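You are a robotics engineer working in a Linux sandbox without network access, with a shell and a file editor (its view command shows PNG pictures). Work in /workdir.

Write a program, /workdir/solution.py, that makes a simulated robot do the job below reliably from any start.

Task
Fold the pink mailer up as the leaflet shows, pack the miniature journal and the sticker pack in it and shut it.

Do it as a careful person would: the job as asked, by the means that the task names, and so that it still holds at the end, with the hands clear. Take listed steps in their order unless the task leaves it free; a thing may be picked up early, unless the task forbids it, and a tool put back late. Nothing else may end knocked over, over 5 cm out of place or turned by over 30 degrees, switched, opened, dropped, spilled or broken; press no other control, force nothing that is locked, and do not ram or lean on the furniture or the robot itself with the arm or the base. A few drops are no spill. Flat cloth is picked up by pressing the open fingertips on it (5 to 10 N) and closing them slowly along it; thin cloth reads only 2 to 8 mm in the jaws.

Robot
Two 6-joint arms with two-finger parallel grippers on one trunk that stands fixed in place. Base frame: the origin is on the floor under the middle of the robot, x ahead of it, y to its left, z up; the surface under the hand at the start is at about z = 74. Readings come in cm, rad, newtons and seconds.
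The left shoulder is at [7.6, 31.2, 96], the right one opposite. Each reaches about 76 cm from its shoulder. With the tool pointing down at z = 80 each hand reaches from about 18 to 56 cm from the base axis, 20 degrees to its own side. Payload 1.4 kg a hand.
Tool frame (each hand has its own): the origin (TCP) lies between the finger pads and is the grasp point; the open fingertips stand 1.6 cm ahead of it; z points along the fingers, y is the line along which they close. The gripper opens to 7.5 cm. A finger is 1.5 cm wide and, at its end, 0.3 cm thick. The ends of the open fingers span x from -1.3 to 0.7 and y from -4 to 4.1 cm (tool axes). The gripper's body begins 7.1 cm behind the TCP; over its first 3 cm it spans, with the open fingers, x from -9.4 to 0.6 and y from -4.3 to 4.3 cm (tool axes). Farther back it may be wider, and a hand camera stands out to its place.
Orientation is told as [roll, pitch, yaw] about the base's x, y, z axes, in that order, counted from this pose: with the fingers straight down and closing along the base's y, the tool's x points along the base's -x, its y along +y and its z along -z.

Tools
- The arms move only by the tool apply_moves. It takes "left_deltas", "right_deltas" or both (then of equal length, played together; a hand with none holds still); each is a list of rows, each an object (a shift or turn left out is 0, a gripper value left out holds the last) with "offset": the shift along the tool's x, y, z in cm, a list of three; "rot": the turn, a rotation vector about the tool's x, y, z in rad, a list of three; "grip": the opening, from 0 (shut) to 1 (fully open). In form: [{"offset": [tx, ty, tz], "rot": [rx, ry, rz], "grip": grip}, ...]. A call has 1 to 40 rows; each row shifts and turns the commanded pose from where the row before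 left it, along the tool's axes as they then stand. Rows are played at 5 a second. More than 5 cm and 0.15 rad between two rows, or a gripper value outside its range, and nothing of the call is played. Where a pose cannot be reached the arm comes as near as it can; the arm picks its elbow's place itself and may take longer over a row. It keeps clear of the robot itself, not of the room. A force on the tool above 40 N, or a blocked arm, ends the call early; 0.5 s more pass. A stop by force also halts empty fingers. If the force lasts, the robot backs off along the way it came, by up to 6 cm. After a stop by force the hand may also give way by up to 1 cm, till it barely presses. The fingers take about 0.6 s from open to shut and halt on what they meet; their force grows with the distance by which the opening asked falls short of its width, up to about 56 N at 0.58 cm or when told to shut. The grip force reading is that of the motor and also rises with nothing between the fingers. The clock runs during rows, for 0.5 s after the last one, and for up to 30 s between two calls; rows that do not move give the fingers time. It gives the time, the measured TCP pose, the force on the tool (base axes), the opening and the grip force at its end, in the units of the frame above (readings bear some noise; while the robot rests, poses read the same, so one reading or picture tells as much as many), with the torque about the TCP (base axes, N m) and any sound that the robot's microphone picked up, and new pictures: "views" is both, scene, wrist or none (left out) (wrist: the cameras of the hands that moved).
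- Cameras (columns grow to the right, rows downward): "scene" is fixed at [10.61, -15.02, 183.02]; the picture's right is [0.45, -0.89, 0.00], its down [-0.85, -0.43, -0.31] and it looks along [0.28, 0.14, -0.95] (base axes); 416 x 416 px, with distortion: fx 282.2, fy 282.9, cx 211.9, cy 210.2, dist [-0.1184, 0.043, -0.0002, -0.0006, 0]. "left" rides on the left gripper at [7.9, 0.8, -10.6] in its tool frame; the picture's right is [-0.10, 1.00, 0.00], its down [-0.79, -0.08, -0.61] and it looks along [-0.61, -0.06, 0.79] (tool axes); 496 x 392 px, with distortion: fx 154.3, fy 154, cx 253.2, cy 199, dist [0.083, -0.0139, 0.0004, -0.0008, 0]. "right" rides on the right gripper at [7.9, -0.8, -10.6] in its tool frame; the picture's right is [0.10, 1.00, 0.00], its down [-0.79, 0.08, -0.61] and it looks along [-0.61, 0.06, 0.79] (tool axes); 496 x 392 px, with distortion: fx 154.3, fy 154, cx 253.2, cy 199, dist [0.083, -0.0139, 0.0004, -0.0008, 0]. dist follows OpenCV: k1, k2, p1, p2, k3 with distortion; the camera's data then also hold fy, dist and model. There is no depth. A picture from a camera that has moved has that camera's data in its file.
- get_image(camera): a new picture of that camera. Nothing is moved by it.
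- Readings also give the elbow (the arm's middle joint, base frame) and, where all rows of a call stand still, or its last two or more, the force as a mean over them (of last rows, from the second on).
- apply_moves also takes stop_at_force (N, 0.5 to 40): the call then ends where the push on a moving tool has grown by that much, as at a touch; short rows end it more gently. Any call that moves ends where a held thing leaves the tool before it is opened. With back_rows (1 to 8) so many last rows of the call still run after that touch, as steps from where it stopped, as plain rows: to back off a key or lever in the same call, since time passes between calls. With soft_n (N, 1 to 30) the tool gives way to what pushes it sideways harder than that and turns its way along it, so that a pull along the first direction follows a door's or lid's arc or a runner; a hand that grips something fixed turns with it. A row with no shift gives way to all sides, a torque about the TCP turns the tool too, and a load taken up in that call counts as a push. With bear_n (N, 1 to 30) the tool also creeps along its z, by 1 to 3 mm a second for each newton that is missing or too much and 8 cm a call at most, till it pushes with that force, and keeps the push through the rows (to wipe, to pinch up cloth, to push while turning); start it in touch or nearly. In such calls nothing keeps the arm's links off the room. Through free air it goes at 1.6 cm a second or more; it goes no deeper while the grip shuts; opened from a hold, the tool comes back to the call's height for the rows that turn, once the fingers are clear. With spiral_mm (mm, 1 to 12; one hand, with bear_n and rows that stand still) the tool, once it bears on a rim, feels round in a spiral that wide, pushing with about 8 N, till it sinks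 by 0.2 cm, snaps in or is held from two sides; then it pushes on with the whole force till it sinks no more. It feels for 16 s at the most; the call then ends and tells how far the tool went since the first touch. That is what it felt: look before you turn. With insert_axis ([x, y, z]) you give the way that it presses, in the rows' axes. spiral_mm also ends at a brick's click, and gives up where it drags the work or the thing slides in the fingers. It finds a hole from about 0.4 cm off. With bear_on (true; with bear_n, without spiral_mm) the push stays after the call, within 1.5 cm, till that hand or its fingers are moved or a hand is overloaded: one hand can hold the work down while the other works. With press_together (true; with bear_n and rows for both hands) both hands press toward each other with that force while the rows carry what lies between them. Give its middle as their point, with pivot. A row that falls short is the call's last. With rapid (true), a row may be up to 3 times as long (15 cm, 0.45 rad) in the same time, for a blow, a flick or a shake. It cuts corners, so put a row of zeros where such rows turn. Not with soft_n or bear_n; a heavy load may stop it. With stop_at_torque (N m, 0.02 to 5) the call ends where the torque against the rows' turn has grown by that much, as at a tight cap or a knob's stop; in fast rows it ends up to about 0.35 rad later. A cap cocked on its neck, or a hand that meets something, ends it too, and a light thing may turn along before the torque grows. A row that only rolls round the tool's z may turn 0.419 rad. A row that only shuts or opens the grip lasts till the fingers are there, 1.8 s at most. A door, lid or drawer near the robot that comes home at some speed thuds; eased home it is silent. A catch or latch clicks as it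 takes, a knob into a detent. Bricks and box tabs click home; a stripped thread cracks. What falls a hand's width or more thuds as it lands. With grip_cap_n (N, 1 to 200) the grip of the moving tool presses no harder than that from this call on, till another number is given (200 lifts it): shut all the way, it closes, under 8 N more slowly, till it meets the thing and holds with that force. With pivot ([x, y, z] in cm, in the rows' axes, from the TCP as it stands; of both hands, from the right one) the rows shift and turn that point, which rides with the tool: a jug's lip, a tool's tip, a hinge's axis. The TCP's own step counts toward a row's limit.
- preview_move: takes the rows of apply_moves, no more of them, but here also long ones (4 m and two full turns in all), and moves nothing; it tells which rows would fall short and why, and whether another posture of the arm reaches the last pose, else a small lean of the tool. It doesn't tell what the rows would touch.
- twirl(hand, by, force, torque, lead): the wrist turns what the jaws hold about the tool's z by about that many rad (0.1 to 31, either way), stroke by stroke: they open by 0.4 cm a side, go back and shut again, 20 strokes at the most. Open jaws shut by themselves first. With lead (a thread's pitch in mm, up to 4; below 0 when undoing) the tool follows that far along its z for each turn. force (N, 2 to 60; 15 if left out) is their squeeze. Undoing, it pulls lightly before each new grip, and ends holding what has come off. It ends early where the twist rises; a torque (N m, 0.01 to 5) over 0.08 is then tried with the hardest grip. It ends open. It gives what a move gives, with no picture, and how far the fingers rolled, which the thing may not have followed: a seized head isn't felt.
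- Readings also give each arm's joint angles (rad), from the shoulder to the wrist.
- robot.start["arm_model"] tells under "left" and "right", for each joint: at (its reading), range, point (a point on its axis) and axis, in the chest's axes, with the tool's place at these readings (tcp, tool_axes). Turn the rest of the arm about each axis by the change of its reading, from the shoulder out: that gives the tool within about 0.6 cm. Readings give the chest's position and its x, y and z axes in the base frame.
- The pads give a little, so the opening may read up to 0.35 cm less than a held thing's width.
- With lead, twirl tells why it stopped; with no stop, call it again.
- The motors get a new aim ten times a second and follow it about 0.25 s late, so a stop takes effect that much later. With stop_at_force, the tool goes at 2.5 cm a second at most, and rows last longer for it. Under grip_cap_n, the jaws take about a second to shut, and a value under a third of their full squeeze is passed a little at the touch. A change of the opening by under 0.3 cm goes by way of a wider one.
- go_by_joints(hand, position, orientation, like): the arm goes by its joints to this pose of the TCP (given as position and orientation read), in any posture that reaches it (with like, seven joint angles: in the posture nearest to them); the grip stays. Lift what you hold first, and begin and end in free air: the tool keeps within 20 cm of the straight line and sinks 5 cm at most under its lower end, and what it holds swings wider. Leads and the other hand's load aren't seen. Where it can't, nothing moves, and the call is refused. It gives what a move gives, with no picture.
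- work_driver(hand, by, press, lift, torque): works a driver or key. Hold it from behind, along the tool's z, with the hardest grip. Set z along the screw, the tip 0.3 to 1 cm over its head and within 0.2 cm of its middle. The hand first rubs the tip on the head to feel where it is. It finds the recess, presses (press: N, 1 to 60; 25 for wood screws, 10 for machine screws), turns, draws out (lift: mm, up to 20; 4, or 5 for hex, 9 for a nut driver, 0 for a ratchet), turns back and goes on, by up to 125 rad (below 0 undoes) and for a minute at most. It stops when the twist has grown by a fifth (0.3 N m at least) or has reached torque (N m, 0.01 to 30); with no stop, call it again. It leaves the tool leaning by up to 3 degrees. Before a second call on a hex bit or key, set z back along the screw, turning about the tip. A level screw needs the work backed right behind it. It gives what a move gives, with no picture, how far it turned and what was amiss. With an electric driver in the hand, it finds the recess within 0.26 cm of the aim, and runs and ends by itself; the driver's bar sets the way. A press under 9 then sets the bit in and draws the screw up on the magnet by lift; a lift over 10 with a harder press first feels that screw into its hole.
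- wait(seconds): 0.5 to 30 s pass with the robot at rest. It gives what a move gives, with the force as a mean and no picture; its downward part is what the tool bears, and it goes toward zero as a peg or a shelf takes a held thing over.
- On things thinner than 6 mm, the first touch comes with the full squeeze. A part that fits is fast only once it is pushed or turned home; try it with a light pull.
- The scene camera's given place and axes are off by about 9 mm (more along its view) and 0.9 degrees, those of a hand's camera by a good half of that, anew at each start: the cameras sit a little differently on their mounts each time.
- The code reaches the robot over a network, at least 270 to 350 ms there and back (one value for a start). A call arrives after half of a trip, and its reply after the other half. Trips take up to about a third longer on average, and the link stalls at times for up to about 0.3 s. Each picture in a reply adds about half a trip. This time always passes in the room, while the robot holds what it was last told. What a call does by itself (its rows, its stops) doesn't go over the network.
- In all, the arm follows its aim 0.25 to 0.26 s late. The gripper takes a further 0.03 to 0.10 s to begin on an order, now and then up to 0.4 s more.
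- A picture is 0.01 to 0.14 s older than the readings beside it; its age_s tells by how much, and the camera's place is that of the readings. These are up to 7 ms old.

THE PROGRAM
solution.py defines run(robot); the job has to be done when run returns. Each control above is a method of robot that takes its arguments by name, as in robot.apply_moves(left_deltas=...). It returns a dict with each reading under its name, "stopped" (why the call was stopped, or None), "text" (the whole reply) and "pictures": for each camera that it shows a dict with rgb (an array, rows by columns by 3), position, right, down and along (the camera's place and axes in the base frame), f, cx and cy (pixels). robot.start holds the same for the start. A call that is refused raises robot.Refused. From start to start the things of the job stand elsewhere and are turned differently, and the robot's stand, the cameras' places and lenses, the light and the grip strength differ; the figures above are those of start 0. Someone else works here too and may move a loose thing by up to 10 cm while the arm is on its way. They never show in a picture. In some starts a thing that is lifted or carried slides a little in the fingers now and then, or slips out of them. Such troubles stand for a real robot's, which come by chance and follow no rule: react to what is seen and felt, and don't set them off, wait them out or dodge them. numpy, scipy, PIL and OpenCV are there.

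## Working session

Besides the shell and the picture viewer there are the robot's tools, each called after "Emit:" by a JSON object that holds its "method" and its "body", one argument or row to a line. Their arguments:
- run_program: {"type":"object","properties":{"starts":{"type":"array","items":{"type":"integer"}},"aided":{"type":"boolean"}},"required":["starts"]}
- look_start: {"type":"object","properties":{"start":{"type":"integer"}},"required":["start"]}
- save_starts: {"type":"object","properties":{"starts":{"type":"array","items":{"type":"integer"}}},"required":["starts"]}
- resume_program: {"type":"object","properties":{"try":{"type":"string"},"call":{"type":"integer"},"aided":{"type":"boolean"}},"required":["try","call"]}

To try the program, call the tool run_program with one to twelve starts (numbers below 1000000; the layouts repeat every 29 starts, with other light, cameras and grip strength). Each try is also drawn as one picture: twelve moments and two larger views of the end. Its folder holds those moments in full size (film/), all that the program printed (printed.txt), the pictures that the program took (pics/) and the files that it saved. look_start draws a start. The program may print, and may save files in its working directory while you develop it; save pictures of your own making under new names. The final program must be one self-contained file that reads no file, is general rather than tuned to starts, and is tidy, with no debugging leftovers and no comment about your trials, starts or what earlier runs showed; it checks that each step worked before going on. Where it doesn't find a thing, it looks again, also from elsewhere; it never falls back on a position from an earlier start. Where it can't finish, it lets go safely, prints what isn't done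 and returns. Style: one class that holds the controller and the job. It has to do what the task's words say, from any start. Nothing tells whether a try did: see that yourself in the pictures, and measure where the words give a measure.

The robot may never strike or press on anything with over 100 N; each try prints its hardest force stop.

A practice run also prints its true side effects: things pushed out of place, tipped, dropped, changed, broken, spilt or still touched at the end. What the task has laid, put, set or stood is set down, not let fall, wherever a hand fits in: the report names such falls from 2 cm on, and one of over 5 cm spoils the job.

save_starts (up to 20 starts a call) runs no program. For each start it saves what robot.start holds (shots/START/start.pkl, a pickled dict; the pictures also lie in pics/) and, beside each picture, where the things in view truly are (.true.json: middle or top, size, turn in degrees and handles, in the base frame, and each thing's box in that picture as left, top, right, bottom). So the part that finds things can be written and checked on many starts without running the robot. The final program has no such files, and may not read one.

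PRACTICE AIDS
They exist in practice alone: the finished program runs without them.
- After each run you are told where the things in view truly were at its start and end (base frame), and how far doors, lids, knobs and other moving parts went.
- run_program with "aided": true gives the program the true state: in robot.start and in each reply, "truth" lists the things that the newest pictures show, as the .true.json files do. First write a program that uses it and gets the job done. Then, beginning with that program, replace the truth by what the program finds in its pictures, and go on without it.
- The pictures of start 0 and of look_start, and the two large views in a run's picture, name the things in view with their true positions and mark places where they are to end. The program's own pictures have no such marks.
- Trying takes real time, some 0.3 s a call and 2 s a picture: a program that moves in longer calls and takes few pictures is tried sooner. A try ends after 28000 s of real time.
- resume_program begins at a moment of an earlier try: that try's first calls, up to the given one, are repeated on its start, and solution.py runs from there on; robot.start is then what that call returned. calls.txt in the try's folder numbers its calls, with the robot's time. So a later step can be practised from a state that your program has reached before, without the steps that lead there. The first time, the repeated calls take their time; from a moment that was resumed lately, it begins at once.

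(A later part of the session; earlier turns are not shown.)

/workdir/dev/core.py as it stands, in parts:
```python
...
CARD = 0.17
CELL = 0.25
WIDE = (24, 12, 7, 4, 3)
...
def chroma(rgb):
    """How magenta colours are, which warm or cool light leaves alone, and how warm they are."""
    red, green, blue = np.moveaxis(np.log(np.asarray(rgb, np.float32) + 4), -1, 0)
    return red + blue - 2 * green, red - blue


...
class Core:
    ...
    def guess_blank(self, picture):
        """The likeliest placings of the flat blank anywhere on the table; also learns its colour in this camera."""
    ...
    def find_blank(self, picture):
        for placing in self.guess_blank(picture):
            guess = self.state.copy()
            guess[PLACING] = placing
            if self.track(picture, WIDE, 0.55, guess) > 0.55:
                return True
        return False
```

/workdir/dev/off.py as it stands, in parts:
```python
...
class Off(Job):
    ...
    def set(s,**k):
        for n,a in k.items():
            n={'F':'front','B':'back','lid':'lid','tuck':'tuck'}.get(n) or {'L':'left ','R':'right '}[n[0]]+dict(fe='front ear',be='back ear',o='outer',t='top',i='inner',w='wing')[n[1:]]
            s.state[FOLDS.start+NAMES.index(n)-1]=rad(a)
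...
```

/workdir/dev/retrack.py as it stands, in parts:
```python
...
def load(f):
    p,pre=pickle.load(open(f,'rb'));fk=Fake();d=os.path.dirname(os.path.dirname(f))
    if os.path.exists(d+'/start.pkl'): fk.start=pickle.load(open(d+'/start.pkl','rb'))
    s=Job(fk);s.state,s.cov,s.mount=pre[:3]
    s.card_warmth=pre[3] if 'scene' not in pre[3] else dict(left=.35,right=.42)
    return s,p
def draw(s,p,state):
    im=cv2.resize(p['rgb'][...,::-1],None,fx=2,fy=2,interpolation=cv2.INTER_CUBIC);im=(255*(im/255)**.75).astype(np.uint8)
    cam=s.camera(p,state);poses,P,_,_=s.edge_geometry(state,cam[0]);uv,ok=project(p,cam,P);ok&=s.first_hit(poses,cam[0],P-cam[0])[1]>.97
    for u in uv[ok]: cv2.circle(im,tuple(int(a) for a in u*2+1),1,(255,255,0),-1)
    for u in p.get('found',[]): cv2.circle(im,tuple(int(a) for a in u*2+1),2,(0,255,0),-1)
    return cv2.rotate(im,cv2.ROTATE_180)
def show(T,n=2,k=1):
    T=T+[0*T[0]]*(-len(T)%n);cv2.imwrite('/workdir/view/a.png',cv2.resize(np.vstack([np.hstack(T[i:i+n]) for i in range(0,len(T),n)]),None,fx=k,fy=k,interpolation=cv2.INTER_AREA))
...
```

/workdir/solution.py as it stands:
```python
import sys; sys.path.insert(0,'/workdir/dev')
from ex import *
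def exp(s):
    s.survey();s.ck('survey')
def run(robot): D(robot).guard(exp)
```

Emit:
{"method": "run_program", "body": {
  "starts": [2,5,7,16],
  "aided": true
}}

```text
start 2: the program ran to its end; ended at 7 s after 3 calls; force stops 0; side effects: none; picture: runs/077_start2/film.png
truly, at the start (base frame, cm): pink mailer middle [40.0, -1.1, 74.1], turned 38.0 degrees; miniature journal middle [44.2, 32.2, 74.9], turned 25.0 degrees; pink mailer inside top [39.7, -0.8, 74.3], turned 38.0 degrees; sticker pack middle [52.2, -24.7, 74.8], turned -94.0 degrees; pink mailer right lid wing middle [37.8, 19.5, 74.1], turned to 0.0 degrees (shut 90.0, open 0.0); pink mailer tuck flap middle [24.2, 19.4, 74.1], turned to -0.0 degrees (shut 90.0, open 0.0); pink mailer left front ear middle [35.7, -15.4, 74.1], turned to -0.0 degrees (shut 90.0, open 0.0); pink mailer left inner wall middle [24.7, -12.9, 74.1], turned to 0.0 degrees (shut 90.0, open 0.0); pink mailer left wall top middle [27.2, -10.9, 74.1], turned to 0.0 degrees (shut 90.0, open 0.0); pink mailer left outer wall middle [29.8, -8.9, 74.1], turned to -0.0 degrees (shut 90.0, open 0.0); pink mailer lid middle [29.3, 12.8, 74.1], turned to -0.0 degrees (shut 90.0, open 0.0)
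truly, at the end (base frame, cm): pink mailer middle [40.0, -1.1, 74.1], turned 38.0 degrees; miniature journal middle [44.2, 32.2, 74.9], turned 25.0 degrees; pink mailer inside top [39.7, -0.8, 74.3], turned 38.0 degrees; sticker pack middle [52.2, -24.7, 74.8], turned -94.0 degrees; pink mailer right back ear middle [44.3, 13.2, 74.1], turned to 0.0 degrees (shut 90.0, open 0.0); pink mailer right lid wing middle [37.8, 19.5, 74.1], turned to 0.0 degrees (shut 90.0, open 0.0); pink mailer back wall middle [34.6, 5.9, 74.1], turned to -0.0 degrees (shut 90.0, open 0.0); pink mailer lid middle [29.3, 12.8, 74.1], turned to -0.0 degrees (shut 90.0, open 0.0); pink mailer right outer wall middle [50.1, 6.7, 74.1], turned to -0.0 degrees (shut 90.0, open 0.0); pink mailer right wall top middle [52.7, 8.7, 74.1], turned to 0.0 degrees (shut 90.0, open 0.0); pink mailer right inner wall middle [55.3, 10.7, 74.1], turned to 0.0 degrees (shut 90.0, open 0.0); pink mailer tuck flap middle [24.2, 19.4, 74.1], turned to -0.0 degrees (shut 90.0, open 0.0); pink mailer left front ear middle [35.7, -15.4, 74.1], turned to -0.0 degrees (shut 90.0, open 0.0); pink mailer right front ear middle [54.9, -0.7, 74.1], turned to -0.0 degrees (shut 90.0, open 0.0); pink mailer left lid wing middle [20.6, 6.2, 74.1], turned to 0.0 degrees (shut 90.0, open 0.0); pink mailer left back ear middle [25.1, -1.6, 74.1], turned to 0.0 degrees (shut 90.0, open 0.0)
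truly, parts that move: pink mailer right lid wing turns from 90 (shut) to 0 (open) degrees: 0 at the start, 0 to 0 on the way, 0 at the end; pink mailer tuck flap turns from 90 (shut) to 0 (open) degrees: -0 at the start, -0 to -0 on the way, -0 at the end; pink mailer left front ear turns from 90 (shut) to 0 (open) degrees: -0 at the start, -0 to -0 on the way, -0 at the end; pink mailer left inner wall turns from 90 (shut) to 0 (open) degrees: 0 at the start, 0 to 0 on the way, 0 at the end; pink mailer left wall top turns from 90 (shut) to 0 (open) degrees: 0 at the start, 0 to 0 on the way, 0 at the end; pink mailer left outer wall turns from 90 (shut) to 0 (open) degrees: -0 at the start, -0 to -0 on the way, -0 at the end; pink mailer lid turns from 90 (shut) to 0 (open) degrees: -0 at the start, -0 to -0 on the way, -0 at the end; pink mailer right back ear turns from 90 (shut) to 0 (open) degrees: 0 at the start, 0 to 0 on the way, 0 at the end

start 5: the program ran to its end; ended at 7 s after 3 calls; force stops 0; side effects: none; picture: runs/077_start5/film.png
truly, at the start (base frame, cm): pink mailer middle [46.8, 11.4, 74.1], turned -126.0 degrees; miniature journal middle [48.4, 36.7, 74.9], turned 79.0 degrees; pink mailer inside top [47.2, 11.2, 74.3], turned -126.0 degrees; sticker pack middle [68.3, -16.5, 74.8], turned 175.0 degrees; pink mailer left front ear middle [46.8, 26.3, 74.1], turned to -0.0 degrees (shut 90.0, open 0.0); pink mailer right inner wall middle [35.6, -4.3, 74.1], turned to 0.0 degrees (shut 90.0, open 0.0); pink mailer front wall middle [39.7, 16.6, 74.1], turned to 0.0 degrees (shut 90.0, open 0.0)
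truly, at the end (base frame, cm): pink mailer middle [46.8, 11.4, 74.1], turned -126.0 degrees; miniature journal middle [48.4, 36.7, 74.9], turned 79.0 degrees; pink mailer inside top [47.2, 11.2, 74.3], turned -126.0 degrees; sticker pack middle [68.3, -16.5, 74.8], turned 175.0 degrees; pink mailer front wall middle [39.7, 16.6, 74.1], turned to 0.0 degrees (shut 90.0, open 0.0); pink mailer right front ear middle [32.7, 6.7, 74.1], turned to -0.0 degrees (shut 90.0, open 0.0); pink mailer right outer wall middle [39.4, 1.0, 74.1], turned to -0.0 degrees (shut 90.0, open 0.0); pink mailer right wall top middle [37.4, -1.7, 74.1], turned to 0.0 degrees (shut 90.0, open 0.0); pink mailer back wall middle [54.0, 6.2, 74.1], turned to -0.0 degrees (shut 90.0, open 0.0); pink mailer left front ear middle [46.8, 26.3, 74.1], turned to -0.0 degrees (shut 90.0, open 0.0); pink mailer left outer wall middle [54.3, 21.8, 74.1], turned to -0.0 degrees (shut 90.0, open 0.0); pink mailer right back ear middle [46.8, -3.5, 74.1], turned to 0.0 degrees (shut 90.0, open 0.0); pink mailer right inner wall middle [35.6, -4.3, 74.1], turned to 0.0 degrees (shut 90.0, open 0.0); pink mailer left wall top middle [56.2, 24.5, 74.1], turned to 0.0 degrees (shut 90.0, open 0.0); pink mailer left back ear middle [61.0, 16.1, 74.1], turned to 0.0 degrees (shut 90.0, open 0.0); pink mailer left inner wall middle [58.1, 27.1, 74.1], turned to 0.0 degrees (shut 90.0, open 0.0)
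truly, parts that move: pink mailer left front ear turns from 90 (shut) to 0 (open) degrees: -0 at the start, -0 to -0 on the way, -0 at the end; pink mailer right inner wall turns from 90 (shut) to 0 (open) degrees: 0 at the start, 0 to 0 on the way, 0 at the end; pink mailer front wall turns from 90 (shut) to 0 (open) degrees: 0 at the start, 0 to 0 on the way, 0 at the end; pink mailer left outer wall turns from 90 (shut) to 0 (open) degrees: -0 at the start, -0 to -0 on the way, -0 at the end; pink mailer left wall top turns from 90 (shut) to 0 (open) degrees: 0 at the start, 0 to 0 on the way, 0 at the end; pink mailer left inner wall turns from 90 (shut) to 0 (open) degrees: 0 at the start, 0 to 0 on the way, 0 at the end; pink mailer right front ear turns from 90 (shut) to 0 (open) degrees: -0 at the start, -0 to -0 on the way, -0 at the end; pink mailer right wall top turns from 90 (shut) to 0 (open) degrees: 0 at the start, 0 to 0 on the way, 0 at the end

start 7: the program ran to its end; ended at 6 s after 3 calls; force stops 0; side effects: none; picture: runs/077_start7/film.png
truly, at the start (base frame, cm): pink mailer middle [50.9, 7.6, 74.1], turned 8.0 degrees; miniature journal middle [36.3, 47.4, 74.9], turned 131.0 degrees; pink mailer inside top [50.8, 8.0, 74.3], turned 8.0 degrees; sticker pack middle [39.8, -9.8, 74.8], turned 88.0 degrees; pink mailer left lid wing middle [37.6, 23.5, 74.1], turned to 0.0 degrees (shut 90.0, open 0.0); pink mailer lid middle [48.3, 25.0, 74.1], turned to -0.0 degrees (shut 90.0, open 0.0); pink mailer tuck flap middle [47.1, 33.2, 74.1], turned to -0.0 degrees (shut 90.0, open 0.0); pink mailer left back ear middle [37.7, 14.5, 74.1], turned to 0.0 degrees (shut 90.0, open 0.0); pink mailer back wall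 middle [49.6, 16.4, 74.1], turned to -0.0 degrees (shut 90.0, open 0.0); pink mailer left outer wall middle [38.2, 5.7, 74.1], turned to -0.0 degrees (shut 90.0, open 0.0); pink mailer left wall top middle [35.0, 5.3, 74.1], turned to 0.0 degrees (shut 90.0, open 0.0); pink mailer right lid wing middle [59.1, 26.7, 74.1], turned to 0.0 degrees (shut 90.0, open 0.0); pink mailer left inner wall middle [31.8, 4.8, 74.1], turned to 0.0 degrees (shut 90.0, open 0.0); pink mailer right back ear middle [61.6, 18.0, 74.1], turned to 0.0 degrees (shut 90.0, open 0.0); pink mailer left front ear middle [40.2, -2.8, 74.1], turned to -0.0 degrees (shut 90.0, open 0.0); pink mailer right outer wall middle [63.6, 9.5, 74.1], turned to -0.0 degrees (shut 90.0, open 0.0)
truly, at the end (base frame, cm): pink mailer middle [50.9, 7.6, 74.1], turned 8.0 degrees; miniature journal middle [36.3, 47.4, 74.9], turned 131.0 degrees; pink mailer inside top [50.8, 8.0, 74.3], turned 8.0 degrees; sticker pack middle [39.8, -9.8, 74.8], turned 88.0 degrees; pink mailer left back ear middle [37.7, 14.5, 74.1], turned to 0.0 degrees (shut 90.0, open 0.0); pink mailer left outer wall middle [38.2, 5.7, 74.1], turned to -0.0 degrees (shut 90.0, open 0.0); pink mailer left wall top middle [35.0, 5.3, 74.1], turned to 0.0 degrees (shut 90.0, open 0.0); pink mailer back wall middle [49.6, 16.4, 74.1], turned to -0.0 degrees (shut 90.0, open 0.0); pink mailer left lid wing middle [37.6, 23.5, 74.1], turned to 0.0 degrees (shut 90.0, open 0.0); pink mailer left inner wall middle [31.8, 4.8, 74.1], turned to 0.0 degrees (shut 90.0, open 0.0); pink mailer lid middle [48.3, 25.0, 74.1], turned to -0.0 degrees (shut 90.0, open 0.0); pink mailer left front ear middle [40.2, -2.8, 74.1], turned to -0.0 degrees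 (shut 90.0, open 0.0); pink mailer front wall middle [52.2, -1.1, 74.1], turned to 0.0 degrees (shut 90.0, open 0.0); pink mailer tuck flap middle [47.1, 33.2, 74.1], turned to -0.0 degrees (shut 90.0, open 0.0); pink mailer right back ear middle [61.6, 18.0, 74.1], turned to 0.0 degrees (shut 90.0, open 0.0); pink mailer right lid wing middle [59.1, 26.7, 74.1], turned to 0.0 degrees (shut 90.0, open 0.0)
truly, parts that move: pink mailer left lid wing turns from 90 (shut) to 0 (open) degrees: 0 at the start, 0 to 0 on the way, 0 at the end; pink mailer lid turns from 90 (shut) to 0 (open) degrees: -0 at the start, -0 to -0 on the way, -0 at the end; pink mailer tuck flap turns from 90 (shut) to 0 (open) degrees: -0 at the start, -0 to -0 on the way, -0 at the end; pink mailer left back ear turns from 90 (shut) to 0 (open) degrees: 0 at the start, 0 to 0 on the way, 0 at the end; pink mailer back wall turns from 90 (shut) to 0 (open) degrees: -0 at the start, -0 to -0 on the way, -0 at the end; pink mailer left outer wall turns from 90 (shut) to 0 (open) degrees: -0 at the start, -0 to -0 on the way, -0 at the end; pink mailer left wall top turns from 90 (shut) to 0 (open) degrees: 0 at the start, 0 to 0 on the way, 0 at the end; pink mailer right lid wing turns from 90 (shut) to 0 (open) degrees: 0 at the start, 0 to 0 on the way, 0 at the end

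start 16: the program ran to its end; ended at 7 s after 3 calls; force stops 0; side effects: none; picture: runs/077_start16/film.png
truly, at the start (base frame, cm): pink mailer middle [52.5, 5.6, 74.1], turned 137.0 degrees; miniature journal middle [45.4, 37.7, 74.9], turned 140.0 degrees; pink mailer inside top [52.2, 5.3, 74.3], turned 137.0 degrees; sticker pack middle [39.7, -32.8, 74.8], turned -20.0 degrees; pink mailer right inner wall middle [38.4, 18.9, 74.1], turned to 0.0 degrees (shut 90.0, open 0.0); pink mailer right wall top middle [40.8, 16.7, 74.1], turned to 0.0 degrees (shut 90.0, open 0.0); pink mailer right outer wall middle [43.1, 14.4, 74.1], turned to -0.0 degrees (shut 90.0, open 0.0); pink mailer right back ear middle [37.7, 7.6, 74.1], turned to 0.0 degrees (shut 90.0, open 0.0); pink mailer right front ear middle [49.6, 20.3, 74.1], turned to -0.0 degrees (shut 90.0, open 0.0); pink mailer right lid wing middle [32.4, 0.2, 74.1], turned to 0.0 degrees (shut 90.0, open 0.0); pink mailer back wall middle [46.4, -0.8, 74.1], turned to -0.0 degrees (shut 90.0, open 0.0); pink mailer front wall middle [58.5, 12.0, 74.1], turned to 0.0 degrees (shut 90.0, open 0.0); pink mailer lid middle [40.4, -7.2, 74.1], turned to -0.0 degrees (shut 90.0, open 0.0); pink mailer tuck flap middle [34.7, -13.2, 74.1], turned to -0.0 degrees (shut 90.0, open 0.0); pink mailer left back ear middle [55.3, -9.0, 74.1], turned to 0.0 degrees (shut 90.0, open 0.0); pink mailer left outer wall middle [61.8, -3.2, 74.1], turned to -0.0 degrees (shut 90.0, open 0.0)
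truly, at the end (base frame, cm): pink mailer middle [52.5, 5.6, 74.1], turned 137.0 degrees; miniature journal middle [45.4, 37.7, 74.9], turned 140.0 degrees; pink mailer inside top [52.2, 5.3, 74.3], turned 137.0 degrees; sticker pack middle [39.7, -32.8, 74.8], turned -20.0 degrees; pink mailer right outer wall middle [43.1, 14.4, 74.1], turned to -0.0 degrees (shut 90.0, open 0.0); pink mailer right wall top middle [40.8, 16.7, 74.1], turned to 0.0 degrees (shut 90.0, open 0.0); pink mailer right back ear middle [37.7, 7.6, 74.1], turned to 0.0 degrees (shut 90.0, open 0.0); pink mailer right inner wall middle [38.4, 18.9, 74.1], turned to 0.0 degrees (shut 90.0, open 0.0); pink mailer right front ear middle [49.6, 20.3, 74.1], turned to -0.0 degrees (shut 90.0, open 0.0); pink mailer right lid wing middle [32.4, 0.2, 74.1], turned to 0.0 degrees (shut 90.0, open 0.0); pink mailer back wall middle [46.4, -0.8, 74.1], turned to -0.0 degrees (shut 90.0, open 0.0); pink mailer front wall middle [58.5, 12.0, 74.1], turned to 0.0 degrees (shut 90.0, open 0.0); pink mailer tuck flap middle [34.7, -13.2, 74.1], turned to -0.0 degrees (shut 90.0, open 0.0); pink mailer lid middle [40.4, -7.2, 74.1], turned to -0.0 degrees (shut 90.0, open 0.0); pink mailer left lid wing middle [48.3, -14.7, 74.1], turned to 0.0 degrees (shut 90.0, open 0.0); pink mailer left back ear middle [55.3, -9.0, 74.1], turned to 0.0 degrees (shut 90.0, open 0.0)
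truly, parts that move: pink mailer right inner wall turns from 90 (shut) to 0 (open) degrees: 0 at the start, 0 to 0 on the way, 0 at the end; pink mailer right wall top turns from 90 (shut) to 0 (open) degrees: 0 at the start, 0 to 0 on the way, 0 at the end; pink mailer right outer wall turns from 90 (shut) to 0 (open) degrees: -0 at the start, -0 to -0 on the way, -0 at the end; pink mailer right back ear turns from 90 (shut) to 0 (open) degrees: 0 at the start, 0 to 0 on the way, 0 at the end; pink mailer right front ear turns from 90 (shut) to 0 (open) degrees: -0 at the start, -0 to -0 on the way, -0 at the end; pink mailer right lid wing turns from 90 (shut) to 0 (open) degrees: 0 at the start, 0 to 0 on the way, 0 at the end; pink mailer back wall turns from 90 (shut) to 0 (open) degrees: -0 at the start, -0 to -0 on the way, -0 at the end; pink mailer front wall turns from 90 (shut) to 0 (open) degrees: 0 at the start, 0 to 0 on the way, 0 at the end
```

```bash
cd /workdir; for r in $(ls -d runs/*|tail -4); do echo $r; grep -v '\] \. ' $r/log.txt | cut -c1-150 | awk '/track/{printf "%s%s ",$4,$5; last=$0; next}{print}END{print last}'; done
```

```text
runs/077_start16
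[0] BEGIN 06:03:14
[3] EXC NameError("name 'AHEAD' is not defined") ['exp:4', 'survey:68', 'guess_blank:625']
[3] END t 6.2 real 5 06:03:19

runs/077_start2
[0] BEGIN 06:03:14
[3] EXC NameError("name 'AHEAD' is not defined") ['exp:4', 'survey:68', 'guess_blank:625']
[3] END t 6.4 real 5 06:03:19

runs/077_start5
[0] BEGIN 06:03:15
[3] EXC NameError("name 'AHEAD' is not defined") ['exp:4', 'survey:68', 'guess_blank:625']
[3] END t 6.4 real 4 06:03:19

runs/077_start7
[0] BEGIN 06:03:15
[3] EXC NameError("name 'AHEAD' is not defined") ['exp:4', 'survey:68', 'guess_blank:625']
[3] END t 5.7 real 4 06:03:19
```

```bash
cd /workdir; sed -i '/^AHEAD = /d' dev/job.py; sed -i 's/^CELL = 0.25/AHEAD = -np.pi \/ 2\nCELL = 0.25/' dev/core.py
cat > dev/lint.py <<'E'
"undefined globals and attributes"
import sys,dis,builtins,types,re;sys.path.insert(0,'/workdir/dev')
import core,job
src=open(core.__file__).read()+open(job.__file__).read()
def walk(c,m):
    for i in dis.get_instructions(c):
        if i.opname=='LOAD_GLOBAL' and not hasattr(m,i.argval) and not hasattr(builtins,i.argval): print('undefined',i.argval,'in',c.co_name)
    for k in c.co_consts:
        if isinstance(k,types.CodeType): walk(k,m)
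for m in (core,job): walk(compile(open(m.__file__).read(),'x','exec'),m)
from off import Off
s=Off()
for a in sorted(set(re.findall(r'self\.(\w+)',src)+re.findall(r'\bs\.(\w+)',open('/workdir/solution.py').read()))):
    if not hasattr(s,a) and a not in('ck','say','st','tr','see','est','guard'): print('no attribute',a)
if len(sys.argv)>1: print('unused',[a for a in re.findall(r'def (\w+)',src)+re.findall(r'^([A-Z_]+) =',src,re.M) if len(re.findall(rf'\b{a}\b',src))<2])
E
python3 dev/lint.py; python3 - <<'E'
import sys,glob;sys.path.insert(0,'/workdir/dev')
from retrack import *
T=[]
for f in sorted(glob.glob('runs/077*/ov/*.pkl')):
    s,p=load(f);t=time.time();g=s.guess_blank(p);print(f,[(a[:2],np.degrees(a[2]).round()) for a in g],s.card_warmth,time.time()-t,s.find_blank(p));T.append(draw(s,p,p['state']))
show(T,2,.6)
E
```

```text
runs/077_start16/ov/0003.pkl [(array([53.,  5.]), np.float64(-222.0)), (array([51., -6.]), np.float64(14.0)), (array([45.,  1.]), np.float64(-110.0))] {'left': np.float32(0.33744), 'right': 0.3} 0.15916132926940918 True
runs/077_start2/ov/0003.pkl [(array([42., -3.]), np.float64(38.0)), (array([40.,  6.]), np.float64(-206.0)), (array([31.,  0.]), np.float64(-86.0))] {'left': np.float32(0.33347607), 'right': 0.3} 0.17243027687072754 True
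runs/077_start5/ov/0003.pkl [(array([46., 12.]), np.float64(-126.0)), (array([46.,  2.]), np.float64(-14.0)), (array([55., 11.]), np.float64(-246.0))] {'left': np.float32(0.44145393), 'right': 0.3} 0.15324878692626953 True
runs/077_start7/ov/0003.pkl [(array([52.,  7.]), np.float64(6.0)), (array([56., 16.]), np.float64(-234.0)), (array([46., 14.]), np.float64(-114.0))] {'left': np.float32(0.4297266), 'right': 0.3} 0.15360403060913086 True
```

View /workdir/view/a.png

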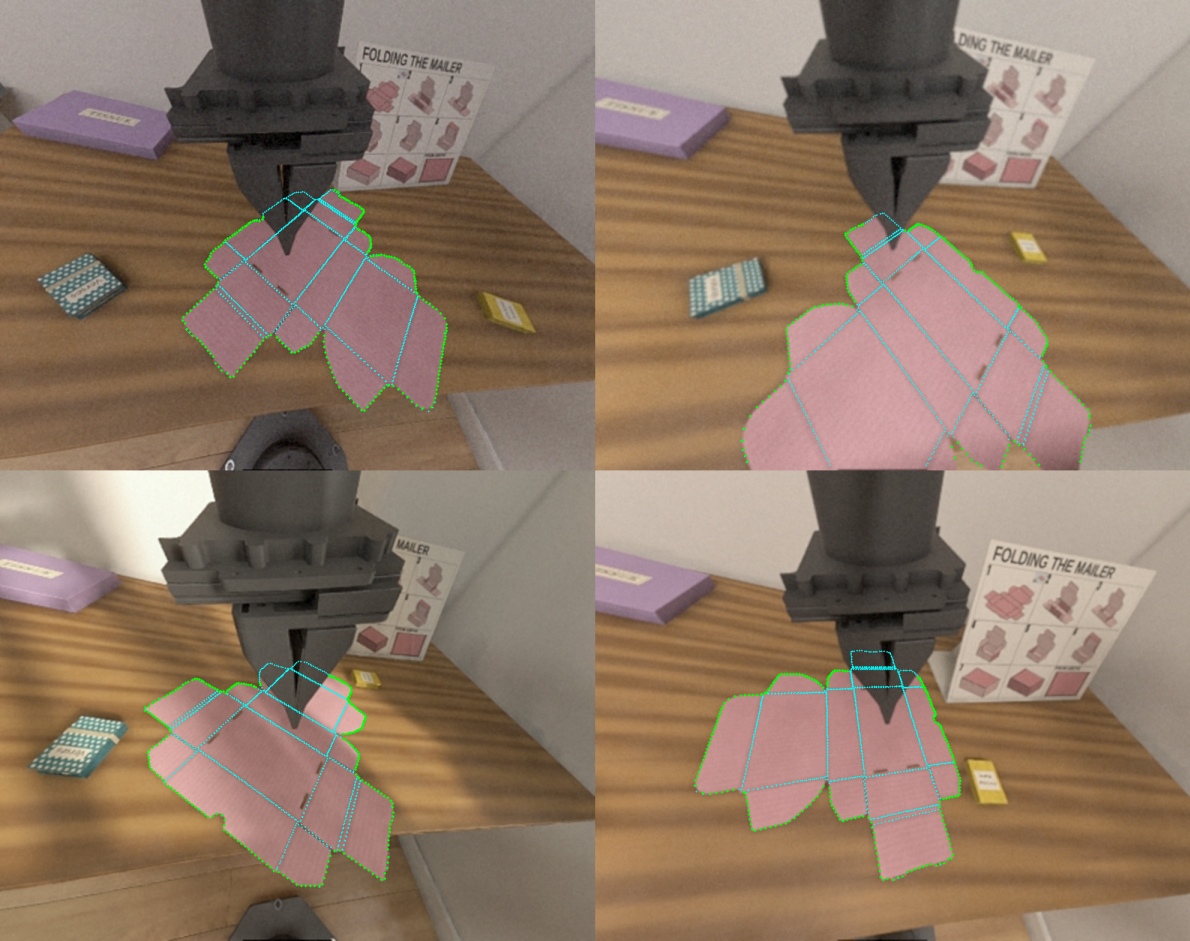

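```bash
cd /workdir; cat > /tmp/c.py <<'E'
import sys,glob,json;sys.path.insert(0,'/workdir/dev')
from retrack import *
T=[]
for name,h in (('miniature journal','left'),('sticker pack','right')):
  k=0
  for n in range(40):
    j=json.load(open(f'shots/{n}/pics/000_{h}.true.json'));j=j if isinstance(j,list) else j['things'];t=[a for a in j if a['name']==name]
    if not t: continue
    b=t[0]['box'];b=b[h] if isinstance(b,dict) else b
    rgb=cv2.imread(f'shots/{n}/pics/000_{h}.png')[...,::-1];m,w=chroma(cv2.GaussianBlur(rgb,(0,0),.8));pk=(m>.2)&(w>.2)
    if pk.sum()<300 or k>=20: continue
    k+=1;cw=np.median(w[pk]);f=-(m+w-cw)/2 if h=='left' else -m
    th=(.12,.2) if h=='left' else (.35,.5)
    cx,cy=(b[0]+b[2])/2,(b[1]+b[3])/2;r=int(max(b[2]-b[0],b[3]-b[1])*1.6)+4
    c=lambda im:cv2.resize(cv2.getRectSubPix(im,(r,r),(cx,cy)),(110,110),interpolation=cv2.INTER_NEAREST)
    a=c(np.ascontiguousarray(rgb[...,::-1]));cv2.putText(a,str(n),(1,11),0,.4,(0,255,255))
    T.append(np.hstack([a,c(np.dstack([((f>th[0])*110+(f>th[1])*140).astype(np.uint8)]*3))]))
show(T,6,1)
E
python3 /tmp/c.py
```

```text
Traceback (most recent call last):
  File "/tmp/c.py", line 9, in <module>
    b=t[0]['box'];b=b[h] if isinstance(b,dict) else b
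      ~~~~^^^^^^^
KeyError: 'box'
```

View /workdir/view/a.png

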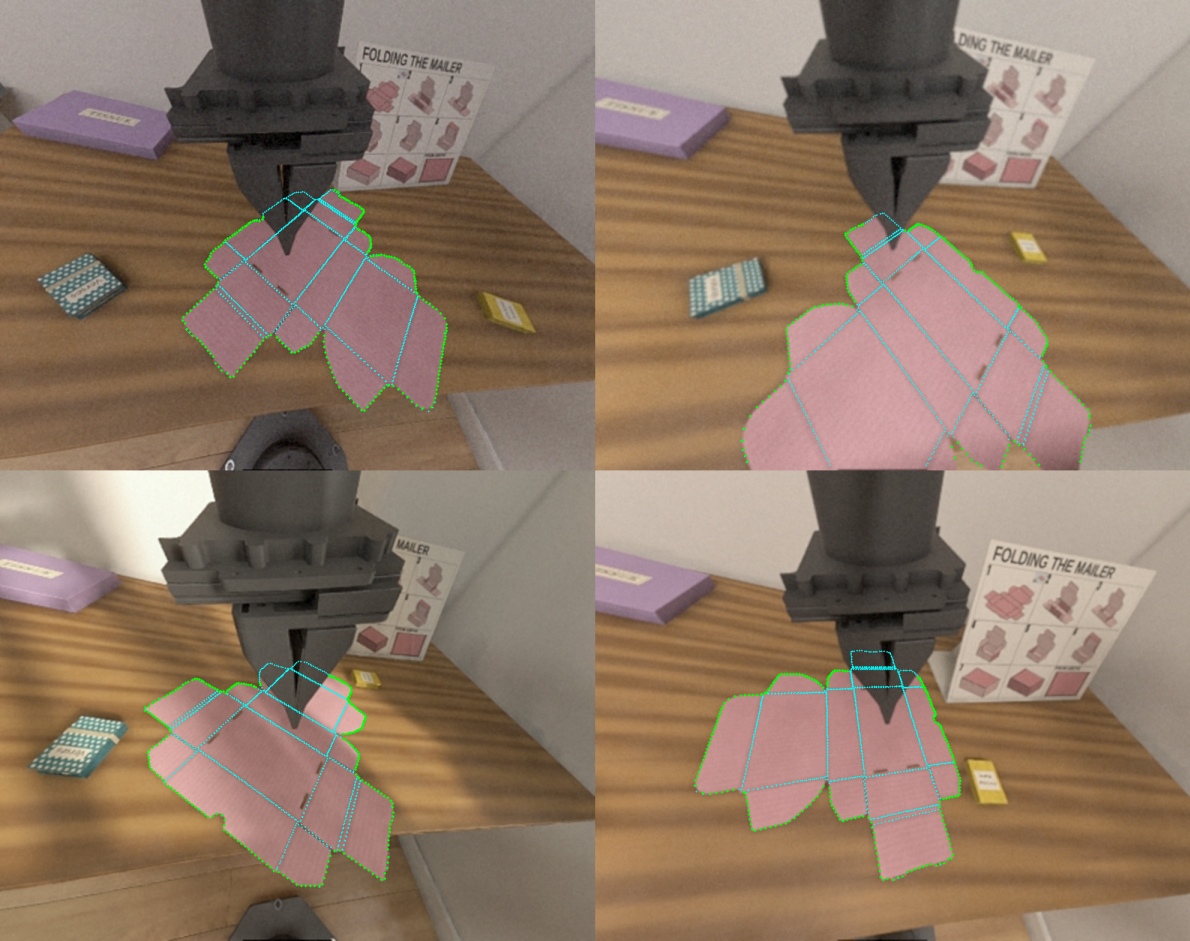

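```bash
cd /workdir; python3 -c "
import json
j=json.load(open('shots/0/pics/000_left.true.json'));j=j if isinstance(j,list) else j['things'];print([a for a in j if 'journal' in a['name']])"; sed -i "s/b=t\[0\]\['box'\]/b=[v for a,v in t[0].items() if 'box' in a or 'pixel' in a or 'pict' in a][0]/" /tmp/c.py; rm view/a.png; python3 /tmp/c.py
```

```text
[{'name': 'miniature journal', 'centre': [53.3, 29.2, 74.9], 'size': [5.4, 7.8, 1.8], 'yaw': 120.0, 'tilt': 0, 'foot_top_z': [74.0, 75.8], 'box': [189, 206, 218, 225]}]Traceback (most recent call last):
  File "/tmp/c.py", line 9, in <module>
    b=[v for a,v in t[0].items() if 'box' in a or 'pixel' in a or 'pict' in a][0];b=b[h] if isinstance(b,dict) else b
      ~~~~~~~~~~~~~~~~~~~~~~~~~~~~~~~~~~~~~~~~~~~~~~~~~~~~~~~~~~~~~~~~~~~~~~~~^^^
IndexError: list index out of range
```

View /workdir/view/a.png

```text
The path /workdir/view/a.png does not exist. Please provide a valid path.
```

```bash
cd /workdir; sed -i "s/if a\['name'\]==name\]/if a['name']==name and 'box' in a]/" /tmp/c.py; python3 /tmp/c.py
```

```text
(no output)
```

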